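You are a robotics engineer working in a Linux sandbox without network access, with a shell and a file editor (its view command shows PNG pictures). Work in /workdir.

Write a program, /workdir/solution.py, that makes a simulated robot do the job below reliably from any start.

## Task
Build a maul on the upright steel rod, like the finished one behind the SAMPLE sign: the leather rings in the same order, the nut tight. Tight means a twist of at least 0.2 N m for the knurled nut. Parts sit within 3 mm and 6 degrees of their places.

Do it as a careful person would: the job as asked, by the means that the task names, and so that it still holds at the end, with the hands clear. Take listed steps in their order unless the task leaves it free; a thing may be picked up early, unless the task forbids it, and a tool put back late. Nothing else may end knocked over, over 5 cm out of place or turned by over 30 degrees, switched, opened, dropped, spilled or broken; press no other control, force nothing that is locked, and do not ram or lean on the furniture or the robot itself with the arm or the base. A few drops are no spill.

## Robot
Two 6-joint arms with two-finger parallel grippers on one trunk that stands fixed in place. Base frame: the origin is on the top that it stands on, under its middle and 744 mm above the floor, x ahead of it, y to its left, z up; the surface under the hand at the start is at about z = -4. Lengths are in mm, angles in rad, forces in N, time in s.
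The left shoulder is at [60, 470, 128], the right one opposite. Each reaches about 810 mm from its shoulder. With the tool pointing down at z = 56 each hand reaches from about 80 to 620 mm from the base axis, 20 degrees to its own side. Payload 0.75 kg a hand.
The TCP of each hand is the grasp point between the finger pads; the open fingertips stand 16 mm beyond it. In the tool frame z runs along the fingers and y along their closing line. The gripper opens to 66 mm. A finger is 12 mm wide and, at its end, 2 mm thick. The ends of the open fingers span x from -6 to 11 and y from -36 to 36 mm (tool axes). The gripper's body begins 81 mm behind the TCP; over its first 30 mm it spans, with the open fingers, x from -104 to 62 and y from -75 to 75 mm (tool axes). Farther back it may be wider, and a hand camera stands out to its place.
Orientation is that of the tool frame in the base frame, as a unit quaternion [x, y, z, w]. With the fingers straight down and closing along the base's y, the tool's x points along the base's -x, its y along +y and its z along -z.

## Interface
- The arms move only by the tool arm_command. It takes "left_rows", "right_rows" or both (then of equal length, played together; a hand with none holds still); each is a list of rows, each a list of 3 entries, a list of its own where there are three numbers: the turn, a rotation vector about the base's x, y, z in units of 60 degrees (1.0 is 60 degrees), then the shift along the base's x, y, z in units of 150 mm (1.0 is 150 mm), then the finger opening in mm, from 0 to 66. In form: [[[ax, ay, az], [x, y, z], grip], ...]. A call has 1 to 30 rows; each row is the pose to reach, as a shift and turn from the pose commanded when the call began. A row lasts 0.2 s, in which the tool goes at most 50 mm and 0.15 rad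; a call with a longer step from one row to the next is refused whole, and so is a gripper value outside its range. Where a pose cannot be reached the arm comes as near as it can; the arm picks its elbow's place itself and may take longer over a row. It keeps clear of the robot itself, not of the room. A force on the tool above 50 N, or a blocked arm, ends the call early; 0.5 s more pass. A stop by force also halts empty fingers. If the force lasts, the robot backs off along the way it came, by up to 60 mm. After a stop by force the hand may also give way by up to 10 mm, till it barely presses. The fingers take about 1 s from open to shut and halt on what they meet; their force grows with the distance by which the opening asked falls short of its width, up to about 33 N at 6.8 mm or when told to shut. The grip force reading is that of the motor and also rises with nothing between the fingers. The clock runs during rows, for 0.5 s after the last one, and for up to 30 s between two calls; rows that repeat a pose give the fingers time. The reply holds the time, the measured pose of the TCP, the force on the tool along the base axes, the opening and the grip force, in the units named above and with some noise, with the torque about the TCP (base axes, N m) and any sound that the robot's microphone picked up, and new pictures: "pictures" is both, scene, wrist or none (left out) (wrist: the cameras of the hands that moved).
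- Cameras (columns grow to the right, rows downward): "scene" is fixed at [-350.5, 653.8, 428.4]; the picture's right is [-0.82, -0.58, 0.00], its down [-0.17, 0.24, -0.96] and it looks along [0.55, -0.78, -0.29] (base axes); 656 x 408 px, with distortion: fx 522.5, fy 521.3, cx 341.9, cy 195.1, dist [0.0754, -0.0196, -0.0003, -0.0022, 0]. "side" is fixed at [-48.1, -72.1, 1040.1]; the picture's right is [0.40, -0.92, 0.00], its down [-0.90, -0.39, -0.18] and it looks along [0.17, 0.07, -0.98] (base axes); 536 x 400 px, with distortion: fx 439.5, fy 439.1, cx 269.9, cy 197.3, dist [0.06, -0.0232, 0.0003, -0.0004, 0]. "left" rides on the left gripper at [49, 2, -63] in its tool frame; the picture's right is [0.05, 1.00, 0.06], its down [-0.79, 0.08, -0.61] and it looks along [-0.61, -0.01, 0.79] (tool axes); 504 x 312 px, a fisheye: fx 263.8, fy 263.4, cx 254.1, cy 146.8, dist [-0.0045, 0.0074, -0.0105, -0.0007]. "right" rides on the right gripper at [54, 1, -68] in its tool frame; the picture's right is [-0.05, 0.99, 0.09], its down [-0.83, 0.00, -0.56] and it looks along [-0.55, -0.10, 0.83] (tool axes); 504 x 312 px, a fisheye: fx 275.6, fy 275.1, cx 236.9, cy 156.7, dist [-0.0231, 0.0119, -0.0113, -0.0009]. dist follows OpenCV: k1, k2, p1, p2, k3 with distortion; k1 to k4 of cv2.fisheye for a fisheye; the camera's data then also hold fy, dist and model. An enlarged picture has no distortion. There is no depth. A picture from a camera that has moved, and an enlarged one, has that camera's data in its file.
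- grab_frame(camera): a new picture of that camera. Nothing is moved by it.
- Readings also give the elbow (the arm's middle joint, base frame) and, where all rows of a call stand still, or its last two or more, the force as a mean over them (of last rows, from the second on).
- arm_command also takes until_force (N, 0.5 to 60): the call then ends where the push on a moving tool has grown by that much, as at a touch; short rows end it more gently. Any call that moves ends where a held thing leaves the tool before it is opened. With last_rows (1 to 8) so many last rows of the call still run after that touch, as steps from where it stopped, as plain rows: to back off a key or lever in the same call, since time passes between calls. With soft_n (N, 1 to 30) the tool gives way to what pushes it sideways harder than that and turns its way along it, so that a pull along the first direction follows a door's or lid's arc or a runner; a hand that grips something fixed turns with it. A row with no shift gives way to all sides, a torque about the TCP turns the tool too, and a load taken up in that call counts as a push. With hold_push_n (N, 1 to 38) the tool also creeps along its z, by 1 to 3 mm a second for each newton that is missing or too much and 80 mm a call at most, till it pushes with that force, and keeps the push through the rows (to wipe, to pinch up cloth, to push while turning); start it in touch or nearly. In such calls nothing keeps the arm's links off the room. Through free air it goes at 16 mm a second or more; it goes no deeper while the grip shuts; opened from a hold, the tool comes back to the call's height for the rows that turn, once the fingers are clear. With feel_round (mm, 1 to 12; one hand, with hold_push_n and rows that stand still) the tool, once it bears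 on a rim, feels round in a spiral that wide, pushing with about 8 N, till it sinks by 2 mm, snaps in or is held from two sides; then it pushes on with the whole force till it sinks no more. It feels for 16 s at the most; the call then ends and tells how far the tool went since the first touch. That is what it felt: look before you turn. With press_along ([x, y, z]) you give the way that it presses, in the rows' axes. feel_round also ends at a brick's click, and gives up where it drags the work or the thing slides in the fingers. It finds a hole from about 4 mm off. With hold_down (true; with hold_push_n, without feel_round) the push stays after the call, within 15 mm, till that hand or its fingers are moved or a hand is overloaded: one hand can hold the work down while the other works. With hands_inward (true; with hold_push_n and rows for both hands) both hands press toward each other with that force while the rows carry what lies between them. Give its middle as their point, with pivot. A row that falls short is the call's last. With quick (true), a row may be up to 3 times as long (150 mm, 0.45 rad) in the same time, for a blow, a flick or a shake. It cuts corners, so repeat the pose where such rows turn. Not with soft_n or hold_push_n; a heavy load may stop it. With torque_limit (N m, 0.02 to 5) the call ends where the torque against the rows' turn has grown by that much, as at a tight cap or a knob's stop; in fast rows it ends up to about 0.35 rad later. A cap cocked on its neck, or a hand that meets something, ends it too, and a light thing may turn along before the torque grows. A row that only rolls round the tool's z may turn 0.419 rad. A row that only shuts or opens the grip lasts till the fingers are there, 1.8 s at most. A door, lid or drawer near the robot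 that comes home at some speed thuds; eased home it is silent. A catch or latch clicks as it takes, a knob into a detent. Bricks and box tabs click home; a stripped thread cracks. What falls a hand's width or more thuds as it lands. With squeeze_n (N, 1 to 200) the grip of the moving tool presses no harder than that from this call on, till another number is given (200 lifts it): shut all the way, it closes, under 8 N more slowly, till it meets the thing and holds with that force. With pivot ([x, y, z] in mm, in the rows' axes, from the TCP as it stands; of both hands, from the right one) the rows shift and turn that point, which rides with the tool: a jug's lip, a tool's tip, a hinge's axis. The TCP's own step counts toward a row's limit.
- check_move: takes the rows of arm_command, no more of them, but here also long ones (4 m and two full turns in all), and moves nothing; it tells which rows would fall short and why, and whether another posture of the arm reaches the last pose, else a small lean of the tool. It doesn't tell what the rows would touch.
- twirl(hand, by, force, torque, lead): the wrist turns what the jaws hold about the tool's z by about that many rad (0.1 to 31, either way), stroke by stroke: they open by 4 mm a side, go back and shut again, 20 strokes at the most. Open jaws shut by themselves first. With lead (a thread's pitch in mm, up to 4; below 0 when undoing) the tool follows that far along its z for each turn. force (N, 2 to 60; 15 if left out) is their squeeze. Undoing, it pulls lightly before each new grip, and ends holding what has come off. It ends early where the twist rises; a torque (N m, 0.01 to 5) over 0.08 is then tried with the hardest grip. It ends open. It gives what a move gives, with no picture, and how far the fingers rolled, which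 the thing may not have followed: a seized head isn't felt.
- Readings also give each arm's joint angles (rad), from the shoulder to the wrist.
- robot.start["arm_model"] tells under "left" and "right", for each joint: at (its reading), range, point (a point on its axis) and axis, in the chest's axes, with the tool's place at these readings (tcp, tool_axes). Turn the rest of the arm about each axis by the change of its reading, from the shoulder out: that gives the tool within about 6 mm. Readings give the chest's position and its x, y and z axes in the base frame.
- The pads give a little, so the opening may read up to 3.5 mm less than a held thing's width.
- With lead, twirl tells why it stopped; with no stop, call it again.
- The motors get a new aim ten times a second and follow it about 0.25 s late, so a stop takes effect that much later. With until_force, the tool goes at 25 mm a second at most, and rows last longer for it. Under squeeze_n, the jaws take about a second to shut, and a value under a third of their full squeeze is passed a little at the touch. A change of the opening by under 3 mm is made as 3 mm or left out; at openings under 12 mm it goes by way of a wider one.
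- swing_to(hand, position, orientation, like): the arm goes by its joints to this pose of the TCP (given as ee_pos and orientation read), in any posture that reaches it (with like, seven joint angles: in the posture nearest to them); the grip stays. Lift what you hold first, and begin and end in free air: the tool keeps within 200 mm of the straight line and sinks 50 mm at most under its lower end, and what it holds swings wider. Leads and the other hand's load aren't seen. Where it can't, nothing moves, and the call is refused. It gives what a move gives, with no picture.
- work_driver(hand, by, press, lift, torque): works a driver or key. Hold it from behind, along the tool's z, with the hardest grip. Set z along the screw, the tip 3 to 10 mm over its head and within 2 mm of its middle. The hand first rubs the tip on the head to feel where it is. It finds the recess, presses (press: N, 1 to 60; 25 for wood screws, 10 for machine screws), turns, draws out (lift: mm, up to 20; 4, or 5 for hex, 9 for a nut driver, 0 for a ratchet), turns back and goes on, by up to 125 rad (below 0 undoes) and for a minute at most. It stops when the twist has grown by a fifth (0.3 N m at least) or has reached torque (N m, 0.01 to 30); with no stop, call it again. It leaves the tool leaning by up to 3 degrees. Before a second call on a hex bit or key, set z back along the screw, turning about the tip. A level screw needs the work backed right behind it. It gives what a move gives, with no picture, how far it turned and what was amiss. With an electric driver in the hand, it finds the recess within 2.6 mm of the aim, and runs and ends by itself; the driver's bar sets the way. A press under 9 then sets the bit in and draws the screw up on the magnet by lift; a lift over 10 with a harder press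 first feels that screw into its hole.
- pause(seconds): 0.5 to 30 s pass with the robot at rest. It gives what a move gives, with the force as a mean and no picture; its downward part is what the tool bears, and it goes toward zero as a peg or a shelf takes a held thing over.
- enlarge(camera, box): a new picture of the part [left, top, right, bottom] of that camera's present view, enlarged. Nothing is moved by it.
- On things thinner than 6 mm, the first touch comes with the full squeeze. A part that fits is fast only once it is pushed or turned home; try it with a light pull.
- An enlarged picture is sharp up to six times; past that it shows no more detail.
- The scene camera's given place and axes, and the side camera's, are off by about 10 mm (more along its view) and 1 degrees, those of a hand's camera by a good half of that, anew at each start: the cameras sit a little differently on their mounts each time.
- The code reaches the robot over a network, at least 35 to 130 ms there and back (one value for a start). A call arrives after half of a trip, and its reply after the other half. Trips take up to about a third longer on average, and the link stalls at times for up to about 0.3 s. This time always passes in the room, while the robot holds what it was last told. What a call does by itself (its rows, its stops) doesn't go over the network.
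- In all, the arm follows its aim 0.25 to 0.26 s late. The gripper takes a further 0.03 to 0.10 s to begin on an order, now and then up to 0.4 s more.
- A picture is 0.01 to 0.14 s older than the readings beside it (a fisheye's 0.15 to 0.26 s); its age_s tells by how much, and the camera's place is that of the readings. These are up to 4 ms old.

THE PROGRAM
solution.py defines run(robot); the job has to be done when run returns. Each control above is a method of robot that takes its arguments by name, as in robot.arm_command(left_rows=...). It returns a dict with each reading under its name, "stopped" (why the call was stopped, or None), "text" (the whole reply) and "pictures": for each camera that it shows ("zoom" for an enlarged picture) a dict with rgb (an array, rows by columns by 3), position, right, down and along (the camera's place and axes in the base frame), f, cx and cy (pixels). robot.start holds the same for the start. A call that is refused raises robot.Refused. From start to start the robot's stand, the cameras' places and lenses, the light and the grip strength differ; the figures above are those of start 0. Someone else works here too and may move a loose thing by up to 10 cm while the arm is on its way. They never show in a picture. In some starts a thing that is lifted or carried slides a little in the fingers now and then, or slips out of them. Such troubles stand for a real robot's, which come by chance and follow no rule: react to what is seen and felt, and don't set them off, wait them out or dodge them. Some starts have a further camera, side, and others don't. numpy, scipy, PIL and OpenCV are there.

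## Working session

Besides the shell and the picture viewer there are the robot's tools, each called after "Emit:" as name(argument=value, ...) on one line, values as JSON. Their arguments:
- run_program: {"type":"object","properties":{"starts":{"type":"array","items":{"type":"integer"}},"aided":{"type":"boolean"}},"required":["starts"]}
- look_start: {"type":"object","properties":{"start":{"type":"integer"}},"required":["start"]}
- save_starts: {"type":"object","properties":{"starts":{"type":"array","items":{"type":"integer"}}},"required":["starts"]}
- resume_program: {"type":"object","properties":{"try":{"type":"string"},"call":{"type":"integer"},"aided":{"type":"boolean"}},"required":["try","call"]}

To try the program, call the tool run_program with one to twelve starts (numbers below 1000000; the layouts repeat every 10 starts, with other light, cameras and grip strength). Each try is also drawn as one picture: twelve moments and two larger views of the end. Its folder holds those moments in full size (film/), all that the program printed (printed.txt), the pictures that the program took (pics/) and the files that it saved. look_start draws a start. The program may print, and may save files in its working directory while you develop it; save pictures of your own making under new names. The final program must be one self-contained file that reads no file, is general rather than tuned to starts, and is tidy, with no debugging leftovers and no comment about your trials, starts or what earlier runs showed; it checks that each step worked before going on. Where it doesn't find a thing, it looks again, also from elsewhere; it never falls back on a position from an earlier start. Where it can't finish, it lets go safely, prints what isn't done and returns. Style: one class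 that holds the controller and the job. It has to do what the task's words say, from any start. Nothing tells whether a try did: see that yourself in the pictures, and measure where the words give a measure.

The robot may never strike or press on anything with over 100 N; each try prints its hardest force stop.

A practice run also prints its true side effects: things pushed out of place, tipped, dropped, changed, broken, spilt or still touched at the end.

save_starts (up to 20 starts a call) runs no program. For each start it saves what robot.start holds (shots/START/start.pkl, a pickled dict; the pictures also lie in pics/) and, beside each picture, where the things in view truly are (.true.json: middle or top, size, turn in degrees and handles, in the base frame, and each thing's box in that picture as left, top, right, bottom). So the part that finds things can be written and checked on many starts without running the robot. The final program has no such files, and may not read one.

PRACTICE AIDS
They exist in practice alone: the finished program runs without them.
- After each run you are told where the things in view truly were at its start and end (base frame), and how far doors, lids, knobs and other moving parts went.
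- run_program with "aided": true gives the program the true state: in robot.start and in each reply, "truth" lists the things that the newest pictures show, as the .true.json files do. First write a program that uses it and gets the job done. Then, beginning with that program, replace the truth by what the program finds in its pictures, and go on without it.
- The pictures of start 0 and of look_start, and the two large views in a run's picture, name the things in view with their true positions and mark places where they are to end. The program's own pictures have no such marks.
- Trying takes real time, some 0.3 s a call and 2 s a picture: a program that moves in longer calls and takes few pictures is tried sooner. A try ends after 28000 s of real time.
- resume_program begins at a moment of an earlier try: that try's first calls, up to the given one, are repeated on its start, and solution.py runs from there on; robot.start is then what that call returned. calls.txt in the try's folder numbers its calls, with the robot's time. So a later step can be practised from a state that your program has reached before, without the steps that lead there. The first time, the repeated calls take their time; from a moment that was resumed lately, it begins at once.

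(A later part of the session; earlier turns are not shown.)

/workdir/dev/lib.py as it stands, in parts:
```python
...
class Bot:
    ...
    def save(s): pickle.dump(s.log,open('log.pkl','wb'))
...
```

Emit:
run_program(starts=[300,301,302,303,304,305,306,307,308,309,316,319])

```text
start 300: the program ran to its end; ended at 820 s after 747 calls; force stops 0; side effects: none; picture: runs/033_start300/film.png
truly, at the start (base frame, mm): maul head middle [141.0, -193.0, 42.0], turned 124.0 degrees; brass collar middle [56.0, -152.0, 13.0], turned -1.0 degrees; black leather ring middle [208.0, 119.0, 11.0], turned -89.0 degrees; tan leather ring middle [281.0, 106.0, 11.0], turned 172.0 degrees; undyed leather ring middle [307.0, 233.0, 11.0], turned -13.0 degrees; undyed leather ring middle [154.0, 214.0, 11.0], turned 173.0 degrees; tan leather ring middle [226.0, 258.0, 11.0], turned 93.0 degrees; black leather ring middle [140.0, 129.0, 11.0], turned -125.0 degrees; tan leather ring middle [174.0, 271.0, 11.0], turned 37.0 degrees; tan leather ring middle [230.0, 171.0, 11.0], turned 113.0 degrees; black leather ring middle [296.0, 172.0, 11.0], turned -70.0 degrees; steel pommel middle [82.0, -81.0, 10.0], turned -57.0 degrees; knurled nut middle [142.0, -120.0, 13.0], turned 61.0 degrees; maul rod middle [134.0, 27.0, 118.0], turned -105.0 degrees; granite stamping slab middle [331.0, -534.0, 21.0], turned -98.0 degrees; finished maul middle [274.0, -76.0, 120.0], turned -105.0 degrees
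truly, at the end (base frame, mm): maul head middle [134.0, 26.0, 50.0], turned 129.0 degrees; brass collar middle [135.0, 27.0, 95.0], turned -30.0 degrees; black leather ring middle [134.0, 26.0, 202.0], turned -126.0 degrees; tan leather ring middle [134.0, 26.0, 190.0], turned 144.0 degrees; undyed leather ring middle [135.0, 26.0, 132.0], turned -41.0 degrees; undyed leather ring middle [135.0, 26.0, 144.0], turned 144.0 degrees; tan leather ring middle [134.0, 26.0, 155.0], turned 43.0 degrees; black leather ring middle [134.0, 26.0, 109.0], turned -148.0 degrees; tan leather ring middle [135.0, 26.0, 121.0], turned -4.0 degrees; tan leather ring middle [134.0, 26.0, 178.0], turned 103.0 degrees; black leather ring middle [134.0, 26.0, 167.0], turned -135.0 degrees; steel pommel middle [134.0, 26.0, 212.0], turned -99.0 degrees; knurled nut middle [134.0, 27.0, 225.0], turned -93.0 degrees; blue flannel middle [293.0, 441.0, 16.0], its own corners [[337.0, 421.0, -4.0], [270.0, 367.0, 4.0], [189.0, 416.0, -2.0], [327.0, 534.0, -4.0]], 23% lying open; granite stamping slab middle [331.0, -534.0, 21.0], turned -98.0 degrees; finished maul middle [274.0, -76.0, 120.0], turned -105.0 degrees
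Setback: the collar is no longer where it was.
The maul is built and its nut is tight.

start 301: the program ran to its end; ended at 840 s after 797 calls; force stops 0; side effects: none; picture: runs/033_start301/film.png
truly, at the start (base frame, mm): maul head middle [179.0, -224.0, 45.0], turned -32.0 degrees; brass collar middle [124.0, -179.0, 16.0], turned 166.0 degrees; black leather ring middle [179.0, 191.0, 14.0], turned 114.0 degrees; tan leather ring middle [183.0, 255.0, 14.0], turned -137.0 degrees; undyed leather ring middle [323.0, 232.0, 14.0], turned 64.0 degrees; undyed leather ring middle [299.0, 95.0, 14.0], turned 161.0 degrees; tan leather ring middle [255.0, 228.0, 14.0], turned -89.0 degrees; black leather ring middle [156.0, 131.0, 14.0], turned 118.0 degrees; tan leather ring middle [255.0, 154.0, 14.0], turned -61.0 degrees; tan leather ring middle [230.0, 93.0, 14.0], turned 69.0 degrees; black leather ring middle [305.0, 144.0, 14.0], turned 46.0 degrees; steel pommel middle [138.0, -98.0, 13.0], turned -163.0 degrees; knurled nut middle [181.0, -136.0, 16.0], turned 31.0 degrees; finished maul middle [309.0, -86.0, 124.0], turned -101.0 degrees; maul rod middle [160.0, 8.0, 123.0], turned -101.0 degrees; maul job board middle [234.0, -6.0, 15.0], turned -101.0 degrees
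truly, at the end (base frame, mm): maul head middle [160.0, 8.0, 54.0], turned -5.0 degrees; brass collar middle [160.0, 7.0, 100.0], turned 151.0 degrees; black leather ring middle [159.0, 8.0, 113.0], turned 117.0 degrees; tan leather ring middle [160.0, 8.0, 125.0], turned -175.0 degrees; undyed leather ring middle [160.0, 8.0, 137.0], turned 8.0 degrees; undyed leather ring middle [160.0, 7.0, 149.0], turned 166.0 degrees; tan leather ring middle [160.0, 7.0, 161.0], turned -136.0 degrees; black leather ring middle [161.0, 8.0, 172.0], turned 94.0 degrees; tan leather ring middle [160.0, 7.0, 184.0], turned -101.0 degrees; tan leather ring middle [160.0, 7.0, 196.0], turned 33.0 degrees; black leather ring middle [160.0, 7.0, 208.0], turned -6.0 degrees; steel pommel middle [160.0, 7.0, 218.0], turned 141.0 degrees; knurled nut middle [160.0, 8.0, 231.0], turned -54.0 degrees; blue flannel middle [288.0, 432.0, 18.0], its own corners [[334.0, 416.0, -1.0], [271.0, 357.0, 7.0], [187.0, 400.0, 0.0], [316.0, 527.0, -1.0]], 23% lying open; finished maul middle [309.0, -86.0, 124.0], turned -101.0 degrees; granite stamping slab middle [388.0, -532.0, 23.0], turned -94.0 degrees
Setback: the head is no longer where it was.
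Setback: the head has slipped.
The maul is built and its nut is tight.

start 302: the program ran to its end; ended at 750 s after 800 calls; force stops 0; side effects: none; picture: runs/033_start302/film.png
truly, at the start (base frame, mm): maul head middle [156.0, -271.0, 34.0], turned -123.0 degrees; brass collar middle [83.0, -237.0, 8.0], turned -144.0 degrees; black leather ring middle [156.0, 29.0, 6.0], turned 125.0 degrees; tan leather ring middle [207.0, 17.0, 6.0], turned 59.0 degrees; undyed leather ring middle [237.0, 134.0, 6.0], turned -137.0 degrees; undyed leather ring middle [274.0, 50.0, 6.0], turned 46.0 degrees; tan leather ring middle [291.0, 90.0, 6.0], turned 23.0 degrees; black leather ring middle [164.0, 81.0, 6.0], turned 48.0 degrees; tan leather ring middle [216.0, 87.0, 6.0], turned 59.0 degrees; tan leather ring middle [273.0, -9.0, 6.0], turned -79.0 degrees; black leather ring middle [170.0, 134.0, 6.0], turned -43.0 degrees; steel pommel middle [99.0, -187.0, 5.0], turned 142.0 degrees; knurled nut middle [168.0, -173.0, 8.0], turned 100.0 degrees; finished maul middle [275.0, -162.0, 103.0], turned -102.0 degrees; maul rod middle [145.0, -77.0, 102.0], turned -102.0 degrees; blue flannel middle [273.0, 347.0, 12.0], its own corners [[319.0, 330.0, -8.0], [254.0, 272.0, 1.0], [171.0, 317.0, -6.0], [303.0, 442.0, -8.0]], 23% lying open
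truly, at the end (base frame, mm): maul head middle [144.0, -76.0, 41.0], turned -93.0 degrees; brass collar middle [145.0, -76.0, 81.0], turned -173.0 degrees; black leather ring middle [144.0, -77.0, 177.0], turned 88.0 degrees; tan leather ring middle [145.0, -76.0, 166.0], turned -12.0 degrees; undyed leather ring middle [145.0, -76.0, 125.0], turned -136.0 degrees; undyed leather ring middle [145.0, -76.0, 114.0], turned 19.0 degrees; tan leather ring middle [145.0, -76.0, 104.0], turned 10.0 degrees; black leather ring middle [145.0, -76.0, 145.0], turned -2.0 degrees; tan leather ring middle [145.0, -76.0, 156.0], turned 15.0 degrees; tan leather ring middle [145.0, -76.0, 135.0], turned -105.0 degrees; black leather ring middle [145.0, -76.0, 94.0], turned -87.0 degrees; steel pommel middle [145.0, -76.0, 186.0], turned 88.0 degrees; knurled nut middle [145.0, -76.0, 197.0], turned -84.0 degrees; blue flannel middle [273.0, 347.0, 12.0], its own corners [[319.0, 330.0, -8.0], [254.0, 272.0, 1.0], [171.0, 317.0, -6.0], [303.0, 442.0, -8.0]], 23% lying open; finished maul middle [275.0, -162.0, 103.0], turned -102.0 degrees; maul rod middle [145.0, -77.0, 102.0], turned -104.0 degrees
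Setback: the head is no longer where it was.
The maul is built and its nut is tight.

start 303: the program ran to its end; ended at 772 s after 758 calls; force stops 0; side effects: none; picture: runs/033_start303/film.png
truly, at the start (base frame, mm): maul head middle [222.0, -178.0, 44.0], turned -96.0 degrees; brass collar middle [130.0, -121.0, 14.0], turned -27.0 degrees; black leather ring middle [269.0, 222.0, 12.0], turned 160.0 degrees; tan leather ring middle [342.0, 258.0, 12.0], turned -105.0 degrees; undyed leather ring middle [339.0, 202.0, 12.0], turned 125.0 degrees; undyed leather ring middle [218.0, 230.0, 12.0], turned -64.0 degrees; tan leather ring middle [332.0, 142.0, 12.0], turned -156.0 degrees; black leather ring middle [269.0, 308.0, 12.0], turned 108.0 degrees; tan leather ring middle [202.0, 302.0, 12.0], turned -112.0 degrees; tan leather ring middle [190.0, 166.0, 12.0], turned -57.0 degrees; black leather ring middle [270.0, 169.0, 12.0], turned 50.0 degrees; steel pommel middle [156.0, -53.0, 11.0], turned -151.0 degrees; knurled nut middle [230.0, -56.0, 14.0], turned -168.0 degrees; maul rod middle [193.0, 62.0, 121.0], turned -100.0 degrees; finished maul middle [343.0, -30.0, 123.0], turned -100.0 degrees; granite stamping slab middle [435.0, -481.0, 22.0], turned -96.0 degrees
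truly, at the end (base frame, mm): maul head middle [193.0, 62.0, 52.0], turned -82.0 degrees; brass collar middle [193.0, 61.0, 98.0], turned -50.0 degrees; black leather ring middle [193.0, 61.0, 171.0], turned 152.0 degrees; tan leather ring middle [193.0, 62.0, 124.0], turned -128.0 degrees; undyed leather ring middle [193.0, 61.0, 147.0], turned 110.0 degrees; undyed leather ring middle [193.0, 61.0, 135.0], turned -95.0 degrees; tan leather ring middle [193.0, 61.0, 194.0], turned -109.0 degrees; black leather ring middle [193.0, 61.0, 112.0], turned 52.0 degrees; tan leather ring middle [193.0, 61.0, 159.0], turned -165.0 degrees; tan leather ring middle [194.0, 62.0, 183.0], turned -80.0 degrees; black leather ring middle [193.0, 61.0, 206.0], turned 15.0 degrees; steel pommel middle [193.0, 62.0, 217.0], turned -155.0 degrees; knurled nut middle [193.0, 62.0, 230.0], turned -78.0 degrees; blue flannel middle [318.0, 488.0, 17.0], its own corners [[364.0, 472.0, -3.0], [301.0, 412.0, 5.0], [216.0, 455.0, -1.0], [344.0, 583.0, -3.0]], 23% lying open; maul rod middle [193.0, 62.0, 121.0], turned -101.0 degrees; granite stamping slab middle [435.0, -481.0, 22.0], turned -96.0 degrees
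Setback: the ring is no longer where it was.
The maul is built and its nut is tight.

start 304: the program ran to its end; ended at 741 s after 783 calls; force stops 0; side effects: none; picture: runs/033_start304/film.png
truly, at the start (base frame, mm): maul head middle [134.0, -293.0, 40.0], turned -75.0 degrees; brass collar middle [88.0, -251.0, 12.0], turned -170.0 degrees; black leather ring middle [195.0, 15.0, 10.0], turned 42.0 degrees; tan leather ring middle [140.0, 46.0, 10.0], turned 79.0 degrees; undyed leather ring middle [222.0, 156.0, 10.0], turned -102.0 degrees; undyed leather ring middle [219.0, 66.0, 10.0], turned 91.0 degrees; tan leather ring middle [297.0, 124.0, 10.0], turned 136.0 degrees; black leather ring middle [287.0, 70.0, 10.0], turned 59.0 degrees; tan leather ring middle [158.0, 91.0, 10.0], turned 42.0 degrees; tan leather ring middle [161.0, 182.0, 10.0], turned -100.0 degrees; black leather ring middle [256.0, -13.0, 10.0], turned 75.0 degrees; steel pommel middle [71.0, -178.0, 9.0], turned 172.0 degrees; knurled nut middle [172.0, -194.0, 12.0], turned 17.0 degrees; finished maul middle [269.0, -169.0, 118.0], turned -103.0 degrees; maul rod middle [128.0, -71.0, 116.0], turned -103.0 degrees; maul job board middle [199.0, -88.0, 11.0], turned -103.0 degrees
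truly, at the end (base frame, mm): maul head middle [127.0, -71.0, 49.0], turned -70.0 degrees; brass collar middle [127.0, -71.0, 93.0], turned 154.0 degrees; black leather ring middle [127.0, -71.0, 164.0], turned 13.0 degrees; tan leather ring middle [127.0, -71.0, 187.0], turned 54.0 degrees; undyed leather ring middle [128.0, -71.0, 130.0], turned -144.0 degrees; undyed leather ring middle [128.0, -71.0, 141.0], turned 57.0 degrees; tan leather ring middle [127.0, -71.0, 153.0], turned 88.0 degrees; black leather ring middle [127.0, -71.0, 107.0], turned 58.0 degrees; tan leather ring middle [127.0, -71.0, 176.0], turned 43.0 degrees; tan leather ring middle [128.0, -71.0, 118.0], turned -132.0 degrees; black leather ring middle [127.0, -72.0, 199.0], turned 53.0 degrees; steel pommel middle [127.0, -71.0, 209.0], turned 124.0 degrees; knurled nut middle [128.0, -71.0, 222.0], turned -85.0 degrees; finished maul middle [269.0, -170.0, 118.0], turned -103.0 degrees; blue flannel middle [275.0, 348.0, 15.0], its own corners [[320.0, 329.0, -5.0], [253.0, 273.0, 3.0], [172.0, 320.0, -3.0], [307.0, 441.0, -5.0]], 23% lying open; maul rod middle [128.0, -71.0, 116.0], turned -106.0 degrees
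The maul is built and its nut is tight.

start 305: the program ran to its end; ended at 771 s after 729 calls; force stops 0; side effects: none; picture: runs/033_start305/film.png
truly, at the start (base frame, mm): maul head middle [207.0, -216.0, 41.0], turned 106.0 degrees; brass collar middle [115.0, -179.0, 13.0], turned -137.0 degrees; black leather ring middle [173.0, 254.0, 11.0], turned -138.0 degrees; tan leather ring middle [292.0, 89.0, 11.0], turned 30.0 degrees; undyed leather ring middle [237.0, 132.0, 11.0], turned 91.0 degrees; undyed leather ring middle [241.0, 226.0, 11.0], turned -112.0 degrees; tan leather ring middle [170.0, 156.0, 11.0], turned 27.0 degrees; black leather ring middle [161.0, 96.0, 11.0], turned -115.0 degrees; tan leather ring middle [303.0, 149.0, 11.0], turned 84.0 degrees; tan leather ring middle [220.0, 89.0, 11.0], turned 18.0 degrees; black leather ring middle [318.0, 202.0, 11.0], turned -148.0 degrees; steel pommel middle [109.0, -89.0, 10.0], turned 67.0 degrees; knurled nut middle [199.0, -103.0, 13.0], turned -42.0 degrees; finished maul middle [301.0, -89.0, 117.0], turned -101.0 degrees; maul rod middle [158.0, 2.0, 115.0], turned -101.0 degrees; maul job board middle [228.0, -12.0, 12.0], turned -101.0 degrees
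truly, at the end (base frame, mm): maul head middle [159.0, 2.0, 49.0], turned 118.0 degrees; brass collar middle [159.0, 2.0, 93.0], turned -175.0 degrees; black leather ring middle [158.0, 2.0, 106.0], turned -166.0 degrees; tan leather ring middle [158.0, 1.0, 151.0], turned 18.0 degrees; undyed leather ring middle [158.0, 2.0, 140.0], turned 84.0 degrees; undyed leather ring middle [158.0, 1.0, 129.0], turned -173.0 degrees; tan leather ring middle [158.0, 1.0, 118.0], turned 35.0 degrees; black leather ring middle [159.0, 2.0, 196.0], turned -143.0 degrees; tan leather ring middle [158.0, 2.0, 174.0], turned 36.0 degrees; tan leather ring middle [158.0, 2.0, 185.0], turned 41.0 degrees; black leather ring middle [158.0, 2.0, 163.0], turned -171.0 degrees; steel pommel middle [159.0, 2.0, 207.0], turned 22.0 degrees; knurled nut middle [158.0, 2.0, 219.0], turned -80.0 degrees; blue flannel middle [284.0, 427.0, 16.0], its own corners [[330.0, 410.0, -3.0], [266.0, 351.0, 5.0], [183.0, 395.0, -2.0], [312.0, 521.0, -3.0]], 23% lying open; finished maul middle [301.0, -89.0, 117.0], turned -101.0 degrees; granite stamping slab middle [402.0, -564.0, 21.0], turned -104.0 degrees
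The maul is built and its nut is tight.

start 306: the program ran to its end; ended at 789 s after 846 calls; force stops 0; side effects: none; picture: runs/033_start306/film.png
truly, at the start (base frame, mm): maul head middle [165.0, -283.0, 34.0], turned -171.0 degrees; brass collar middle [102.0, -245.0, 7.0], turned 158.0 degrees; black leather ring middle [236.0, 123.0, 5.0], turned 98.0 degrees; tan leather ring middle [160.0, 148.0, 5.0], turned 144.0 degrees; undyed leather ring middle [291.0, 141.0, 5.0], turned 23.0 degrees; undyed leather ring middle [271.0, 6.0, 5.0], turned 12.0 degrees; tan leather ring middle [222.0, 63.0, 5.0], turned 152.0 degrees; black leather ring middle [213.0, 11.0, 5.0], turned -135.0 degrees; tan leather ring middle [290.0, 52.0, 5.0], turned -95.0 degrees; tan leather ring middle [147.0, 100.0, 5.0], turned -61.0 degrees; black leather ring middle [149.0, 38.0, 5.0], turned 167.0 degrees; steel pommel middle [89.0, -168.0, 4.0], turned -87.0 degrees; knurled nut middle [168.0, -175.0, 7.0], turned -172.0 degrees; finished maul middle [274.0, -159.0, 106.0], turned -102.0 degrees; maul rod middle [140.0, -70.0, 105.0], turned -102.0 degrees; maul job board middle [207.0, -84.0, 6.0], turned -102.0 degrees
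truly, at the end (base frame, mm): maul head middle [140.0, -70.0, 42.0], turned -143.0 degrees; brass collar middle [139.0, -70.0, 83.0], turned 134.0 degrees; black leather ring middle [140.0, -69.0, 96.0], turned 60.0 degrees; tan leather ring middle [140.0, -71.0, 139.0], turned 108.0 degrees; undyed leather ring middle [140.0, -70.0, 117.0], turned -27.0 degrees; undyed leather ring middle [140.0, -70.0, 128.0], turned 17.0 degrees; tan leather ring middle [140.0, -71.0, 107.0], turned 133.0 degrees; black leather ring middle [140.0, -71.0, 182.0], turned -166.0 degrees; tan leather ring middle [140.0, -70.0, 160.0], turned -131.0 degrees; tan leather ring middle [140.0, -70.0, 171.0], turned -99.0 degrees; black leather ring middle [140.0, -70.0, 150.0], turned 151.0 degrees; steel pommel middle [141.0, -70.0, 192.0], turned -146.0 degrees; knurled nut middle [140.0, -70.0, 203.0], turned 110.0 degrees; blue flannel middle [273.0, 353.0, 11.0], its own corners [[318.0, 335.0, -9.0], [253.0, 278.0, -1.0], [171.0, 323.0, -7.0], [303.0, 447.0, -9.0]], 23% lying open; finished maul middle [274.0, -159.0, 106.0], turned -102.0 degrees; maul rod middle [140.0, -70.0, 105.0], turned -105.0 degrees
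Setback: the head is no longer where it was.
The maul is built and its nut is tight.

start 307: the program ran to its end; ended at 728 s after 700 calls; force stops 0; side effects: none; picture: runs/033_start307/film.png
truly, at the start (base frame, mm): maul head middle [242.0, -164.0, 39.0], turned 62.0 degrees; brass collar middle [147.0, -128.0, 10.0], turned 119.0 degrees; black leather ring middle [269.0, 206.0, 8.0], turned 38.0 degrees; tan leather ring middle [209.0, 316.0, 8.0], turned 146.0 degrees; undyed leather ring middle [205.0, 170.0, 8.0], turned 100.0 degrees; undyed leather ring middle [268.0, 305.0, 8.0], turned 47.0 degrees; tan leather ring middle [363.0, 283.0, 8.0], turned 177.0 degrees; black leather ring middle [333.0, 133.0, 8.0], turned -10.0 degrees; tan leather ring middle [340.0, 225.0, 8.0], turned -7.0 degrees; tan leather ring middle [197.0, 253.0, 8.0], turned -140.0 degrees; black leather ring middle [258.0, 158.0, 8.0], turned 38.0 degrees; steel pommel middle [150.0, -38.0, 7.0], turned -170.0 degrees; knurled nut middle [219.0, -73.0, 10.0], turned 166.0 degrees; blue flannel middle [320.0, 492.0, 12.0], its own corners [[366.0, 476.0, -7.0], [303.0, 416.0, 1.0], [219.0, 459.0, -5.0], [347.0, 587.0, -7.0]], 23% lying open; granite stamping slab middle [456.0, -461.0, 17.0], turned -111.0 degrees; maul rod middle [195.0, 66.0, 116.0], turned -100.0 degrees
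truly, at the end (base frame, mm): maul head middle [196.0, 65.0, 48.0], turned 73.0 degrees; brass collar middle [195.0, 66.0, 93.0], turned 83.0 degrees; black leather ring middle [194.0, 66.0, 107.0], turned 45.0 degrees; tan leather ring middle [195.0, 66.0, 154.0], turned 161.0 degrees; undyed leather ring middle [195.0, 66.0, 142.0], turned 59.0 degrees; undyed leather ring middle [195.0, 66.0, 130.0], turned -19.0 degrees; tan leather ring middle [195.0, 66.0, 119.0], turned 164.0 degrees; black leather ring middle [195.0, 66.0, 166.0], turned -50.0 degrees; tan leather ring middle [195.0, 66.0, 189.0], turned -72.0 degrees; tan leather ring middle [195.0, 66.0, 177.0], turned 172.0 degrees; black leather ring middle [195.0, 66.0, 201.0], turned 44.0 degrees; steel pommel middle [195.0, 66.0, 211.0], turned -166.0 degrees; knurled nut middle [195.0, 66.0, 224.0], turned 99.0 degrees; blue flannel middle [320.0, 492.0, 12.0], its own corners [[366.0, 476.0, -7.0], [303.0, 416.0, 1.0], [219.0, 459.0, -5.0], [347.0, 587.0, -7.0]], 23% lying open; maul rod middle [195.0, 66.0, 116.0], turned -103.0 degrees; granite stamping slab middle [456.0, -461.0, 17.0], turned -111.0 degrees
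The maul is built and its nut is tight.

start 308: the program ran to its end; ended at 753 s after 800 calls; force stops 0; side effects: none; picture: runs/033_start308/film.png
truly, at the start (base frame, mm): maul head middle [147.0, -290.0, 33.0], turned 140.0 degrees; brass collar middle [91.0, -239.0, 7.0], turned 28.0 degrees; black leather ring middle [221.0, 61.0, 5.0], turned -8.0 degrees; tan leather ring middle [135.0, 25.0, 5.0], turned -13.0 degrees; undyed leather ring middle [266.0, 34.0, 5.0], turned -23.0 degrees; undyed leather ring middle [244.0, 98.0, 5.0], turned 113.0 degrees; tan leather ring middle [182.0, 125.0, 5.0], turned 139.0 degrees; black leather ring middle [294.0, 82.0, 5.0], turned 116.0 degrees; tan leather ring middle [205.0, 5.0, 5.0], turned 7.0 degrees; tan leather ring middle [263.0, -16.0, 5.0], turned -67.0 degrees; black leather ring middle [160.0, 73.0, 5.0], turned 162.0 degrees; steel pommel middle [88.0, -180.0, 4.0], turned -60.0 degrees; knurled nut middle [157.0, -196.0, 7.0], turned -65.0 degrees; finished maul middle [256.0, -172.0, 102.0], turned -105.0 degrees; blue flannel middle [281.0, 337.0, 11.0], its own corners [[325.0, 317.0, -8.0], [258.0, 263.0, 0.0], [177.0, 312.0, -7.0], [315.0, 429.0, -8.0]], 23% lying open; maul rod middle [130.0, -80.0, 101.0], turned -105.0 degrees
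truly, at the end (base frame, mm): maul head middle [130.0, -80.0, 40.0], turned 149.0 degrees; brass collar middle [130.0, -80.0, 80.0], turned 0.0 degrees; black leather ring middle [130.0, -79.0, 176.0], turned -52.0 degrees; tan leather ring middle [130.0, -79.0, 134.0], turned -10.0 degrees; undyed leather ring middle [131.0, -79.0, 124.0], turned -20.0 degrees; undyed leather ring middle [130.0, -80.0, 113.0], turned 99.0 degrees; tan leather ring middle [130.0, -79.0, 103.0], turned 90.0 degrees; black leather ring middle [130.0, -80.0, 145.0], turned 72.0 degrees; tan leather ring middle [130.0, -80.0, 155.0], turned 1.0 degrees; tan leather ring middle [130.0, -79.0, 165.0], turned -95.0 degrees; black leather ring middle [131.0, -80.0, 93.0], turned 161.0 degrees; steel pommel middle [130.0, -80.0, 185.0], turned -66.0 degrees; knurled nut middle [130.0, -80.0, 196.0], turned 154.0 degrees; finished maul middle [256.0, -172.0, 103.0], turned -105.0 degrees; blue flannel middle [281.0, 337.0, 11.0], its own corners [[325.0, 317.0, -8.0], [258.0, 263.0, 0.0], [177.0, 312.0, -7.0], [315.0, 429.0, -8.0]], 23% lying open; maul rod middle [130.0, -80.0, 101.0], turned -107.0 degrees
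The maul is built and its nut is tight.

start 309: the program ran to its end; ended at 810 s after 788 calls; force stops 0; side effects: none; picture: runs/033_start309/film.png
truly, at the start (base frame, mm): maul head middle [163.0, -272.0, 35.0], turned 85.0 degrees; brass collar middle [93.0, -241.0, 10.0], turned 23.0 degrees; black leather ring middle [221.0, 50.0, 8.0], turned -17.0 degrees; tan leather ring middle [285.0, 111.0, 8.0], turned 114.0 degrees; undyed leather ring middle [144.0, 56.0, 8.0], turned -114.0 degrees; undyed leather ring middle [127.0, -8.0, 8.0], turned 106.0 degrees; tan leather ring middle [178.0, 123.0, 8.0], turned -167.0 degrees; black leather ring middle [262.0, -18.0, 8.0], turned -145.0 degrees; tan leather ring middle [276.0, 48.0, 8.0], turned 152.0 degrees; tan leather ring middle [207.0, -1.0, 8.0], turned 5.0 degrees; black leather ring middle [228.0, 105.0, 8.0], turned -71.0 degrees; steel pommel middle [82.0, -168.0, 7.0], turned -139.0 degrees; knurled nut middle [154.0, -204.0, 10.0], turned -36.0 degrees; finished maul middle [259.0, -164.0, 104.0], turned -104.0 degrees; glue bottle middle [353.0, -375.0, 82.0], turned 158.0 degrees; maul rod middle [134.0, -76.0, 103.0], turned -104.0 degrees
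truly, at the end (base frame, mm): maul head middle [134.0, -77.0, 43.0], turned 94.0 degrees; brass collar middle [134.0, -76.0, 82.0], turned -9.0 degrees; black leather ring middle [133.0, -76.0, 146.0], turned -42.0 degrees; tan leather ring middle [134.0, -76.0, 105.0], turned 79.0 degrees; undyed leather ring middle [134.0, -76.0, 115.0], turned -127.0 degrees; undyed leather ring middle [134.0, -76.0, 125.0], turned 143.0 degrees; tan leather ring middle [133.0, -76.0, 136.0], turned 156.0 degrees; black leather ring middle [133.0, -76.0, 177.0], turned -176.0 degrees; tan leather ring middle [133.0, -75.0, 156.0], turned 119.0 degrees; tan leather ring middle [133.0, -75.0, 166.0], turned -18.0 degrees; black leather ring middle [134.0, -76.0, 95.0], turned -127.0 degrees; steel pommel middle [133.0, -76.0, 186.0], turned 165.0 degrees; knurled nut middle [134.0, -76.0, 197.0], turned 17.0 degrees; glue bottle middle [353.0, -375.0, 82.0], turned 158.0 degrees; finished maul middle [259.0, -165.0, 104.0], turned -104.0 degrees; blue flannel middle [275.0, 344.0, 14.0], its own corners [[320.0, 325.0, -5.0], [253.0, 269.0, 3.0], [172.0, 317.0, -3.0], [308.0, 437.0, -5.0]], 23% lying open
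The maul is built and its nut is tight.

start 316: the program ran to its end; ended at 827 s after 802 calls; force stops 0; side effects: none; picture: runs/033_start316/film.png
truly, at the start (base frame, mm): maul head middle [165.0, -283.0, 34.0], turned -171.0 degrees; brass collar middle [102.0, -245.0, 7.0], turned 158.0 degrees; black leather ring middle [236.0, 123.0, 5.0], turned 98.0 degrees; tan leather ring middle [160.0, 148.0, 5.0], turned 144.0 degrees; undyed leather ring middle [291.0, 141.0, 5.0], turned 23.0 degrees; undyed leather ring middle [271.0, 6.0, 5.0], turned 12.0 degrees; tan leather ring middle [222.0, 63.0, 5.0], turned 152.0 degrees; black leather ring middle [213.0, 11.0, 5.0], turned -135.0 degrees; tan leather ring middle [290.0, 52.0, 5.0], turned -95.0 degrees; tan leather ring middle [147.0, 100.0, 5.0], turned -61.0 degrees; black leather ring middle [149.0, 38.0, 5.0], turned 167.0 degrees; steel pommel middle [89.0, -168.0, 4.0], turned -87.0 degrees; knurled nut middle [168.0, -175.0, 7.0], turned -172.0 degrees; finished maul middle [274.0, -159.0, 106.0], turned -102.0 degrees; maul rod middle [140.0, -70.0, 105.0], turned -102.0 degrees; maul job board middle [207.0, -84.0, 6.0], turned -102.0 degrees
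truly, at the end (base frame, mm): maul head middle [140.0, -70.0, 42.0], turned -165.0 degrees; brass collar middle [140.0, -70.0, 83.0], turned 127.0 degrees; black leather ring middle [140.0, -69.0, 96.0], turned 54.0 degrees; tan leather ring middle [140.0, -69.0, 107.0], turned 99.0 degrees; undyed leather ring middle [140.0, -69.0, 117.0], turned -34.0 degrees; undyed leather ring middle [141.0, -70.0, 128.0], turned 15.0 degrees; tan leather ring middle [141.0, -70.0, 139.0], turned 123.0 degrees; black leather ring middle [141.0, -70.0, 182.0], turned -154.0 degrees; tan leather ring middle [141.0, -70.0, 160.0], turned -128.0 degrees; tan leather ring middle [141.0, -70.0, 171.0], turned -96.0 degrees; black leather ring middle [141.0, -70.0, 150.0], turned 151.0 degrees; steel pommel middle [141.0, -70.0, 192.0], turned -85.0 degrees; knurled nut middle [140.0, -70.0, 203.0], turned 99.0 degrees; blue flannel middle [273.0, 353.0, 11.0], its own corners [[318.0, 335.0, -9.0], [253.0, 278.0, -1.0], [171.0, 323.0, -7.0], [303.0, 447.0, -9.0]], 23% lying open; finished maul middle [274.0, -159.0, 106.0], turned -102.0 degrees; maul rod middle [140.0, -70.0, 105.0], turned -105.0 degrees
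The maul is built and its nut is tight.

start 319: the program ran to its end; ended at 757 s after 806 calls; force stops 0; side effects: none; picture: runs/033_start319/film.png
truly, at the start (base frame, mm): maul head middle [163.0, -272.0, 35.0], turned 85.0 degrees; brass collar middle [93.0, -241.0, 10.0], turned 23.0 degrees; black leather ring middle [221.0, 50.0, 8.0], turned -17.0 degrees; tan leather ring middle [285.0, 111.0, 8.0], turned 114.0 degrees; undyed leather ring middle [144.0, 56.0, 8.0], turned -114.0 degrees; undyed leather ring middle [127.0, -8.0, 8.0], turned 106.0 degrees; tan leather ring middle [178.0, 123.0, 8.0], turned -167.0 degrees; black leather ring middle [262.0, -19.0, 8.0], turned -145.0 degrees; tan leather ring middle [276.0, 48.0, 8.0], turned 152.0 degrees; tan leather ring middle [207.0, -1.0, 8.0], turned 5.0 degrees; black leather ring middle [228.0, 105.0, 8.0], turned -71.0 degrees; steel pommel middle [82.0, -168.0, 7.0], turned -139.0 degrees; knurled nut middle [154.0, -204.0, 10.0], turned -36.0 degrees; finished maul middle [259.0, -165.0, 104.0], turned -104.0 degrees; glue bottle middle [353.0, -375.0, 82.0], turned 158.0 degrees; blue flannel middle [275.0, 344.0, 14.0], its own corners [[320.0, 325.0, -5.0], [253.0, 269.0, 3.0], [172.0, 317.0, -3.0], [308.0, 437.0, -5.0]], 23% lying open
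truly, at the end (base frame, mm): maul head middle [133.0, -76.0, 43.0], turned 91.0 degrees; brass collar middle [133.0, -76.0, 82.0], turned -5.0 degrees; black leather ring middle [134.0, -76.0, 146.0], turned -40.0 degrees; tan leather ring middle [133.0, -75.0, 105.0], turned 80.0 degrees; undyed leather ring middle [134.0, -75.0, 115.0], turned -127.0 degrees; undyed leather ring middle [133.0, -76.0, 125.0], turned 68.0 degrees; tan leather ring middle [133.0, -76.0, 136.0], turned 156.0 degrees; black leather ring middle [133.0, -75.0, 177.0], turned -173.0 degrees; tan leather ring middle [133.0, -76.0, 156.0], turned 118.0 degrees; tan leather ring middle [133.0, -76.0, 166.0], turned -18.0 degrees; black leather ring middle [133.0, -76.0, 95.0], turned -125.0 degrees; steel pommel middle [133.0, -75.0, 186.0], turned 168.0 degrees; knurled nut middle [134.0, -76.0, 197.0], turned 22.0 degrees; glue bottle middle [353.0, -375.0, 82.0], turned 158.0 degrees; blue flannel middle [275.0, 344.0, 14.0], its own corners [[320.0, 325.0, -5.0], [253.0, 269.0, 3.0], [172.0, 317.0, -3.0], [308.0, 437.0, -5.0]], 23% lying open; finished maul middle [259.0, -165.0, 104.0], turned -104.0 degrees
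Setback: the ring is no longer where it was.
The maul is built and its nut is tight.
```

```bash
cd /workdir && cmp solution.py dev/maul.py && echo same && wc -l solution.py && ls runs | tail -14 && ls runs/033_start301 && cat runs/033_start301/printed.txt | head -60; for d in runs/033_*; do echo "== $d"; cat $d/printed.txt | head -12; done
```

```text
same
1260 solution.py
032_start221
032_start223
033_start300
033_start301
033_start302
033_start303
033_start304
033_start305
033_start306
033_start307
033_start308
033_start309
033_start316
033_start319
calls.txt
film
film.png
pics
printed.txt
solution.py
Setback: the head is no longer where it was.
Setback: the head has slipped.
The maul is built and its nut is tight.
== runs/033_start300
Setback: the collar is no longer where it was.
The maul is built and its nut is tight.
== runs/033_start301
Setback: the head is no longer where it was.
Setback: the head has slipped.
The maul is built and its nut is tight.
== runs/033_start302
Setback: the head is no longer where it was.
The maul is built and its nut is tight.
== runs/033_start303
Setback: the ring is no longer where it was.
The maul is built and its nut is tight.
== runs/033_start304
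The maul is built and its nut is tight.
== runs/033_start305
The maul is built and its nut is tight.
== runs/033_start306
Setback: the head is no longer where it was.
The maul is built and its nut is tight.
== runs/033_start307
The maul is built and its nut is tight.
== runs/033_start308
The maul is built and its nut is tight.
== runs/033_start309
The maul is built and its nut is tight.
== runs/033_start316
The maul is built and its nut is tight.
== runs/033_start319
Setback: the ring is no longer where it was.
The maul is built and its nut is tight.
```

View /workdir/runs/033_start301/film.png

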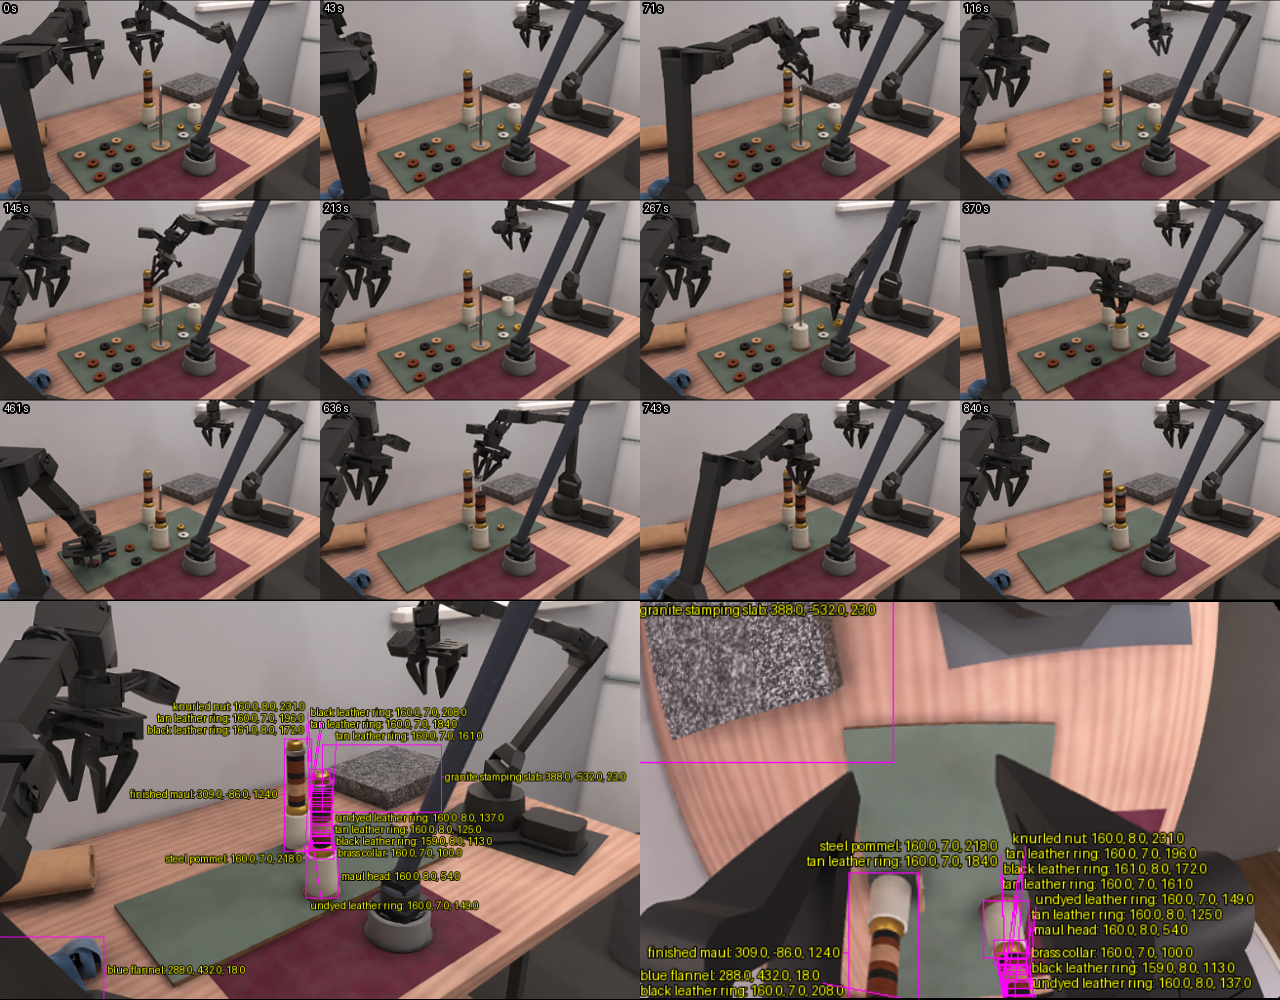

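```bash
cd /workdir && cmp solution.py runs/033_start301/solution.py && echo "tested file == final file"; grep -n "has slipped" solution.py; awk '{print substr($0,1,220)}' runs/033_start301/calls.txt | sed -n 1,5p; grep -n -i -E "thud|left the|leaves|stopp|sound" runs/033_*/calls.txt | cut -c1-260 | head -20; ls runs/033_start301/film
python3 - <<'E'
from PIL import Image, ImageDraw
import glob
ds=sorted(glob.glob('runs/033_*'))
W,H=520,330
m=Image.new('RGB',(W*3,H*4))
for i,d in enumerate(ds):
    im=Image.open(d+'/film.png').convert('RGB')
    fs=sorted(glob.glob(d+'/film/*'))
    f=[x for x in fs if 'end' not in x][-1]
    im=Image.open(f).convert('RGB').resize((W,H),Image.LANCZOS)
    ImageDraw.Draw(im).text((4,14),d[-3:],fill=(255,255,0))
    m.paste(im,((i%3)*W,(i//3)*H))
m.save('dev/final_montage_033.png')
E
```

```text
tested file == final file
1100:        raise RuntimeError(f"the {hold.kind} has slipped")
1 3.8 s arm_command
2 8.1 s arm_command
3 8.2 s grab_frame
4 10.5 s arm_command
5 10.6 s grab_frame
00_0s.png
01_43s.png
02_71s.png
03_116s.png
04_145s.png
05_213s.png
06_267s.png
07_370s.png
08_461s.png
09_636s.png
10_743s.png
11_840s.png
```

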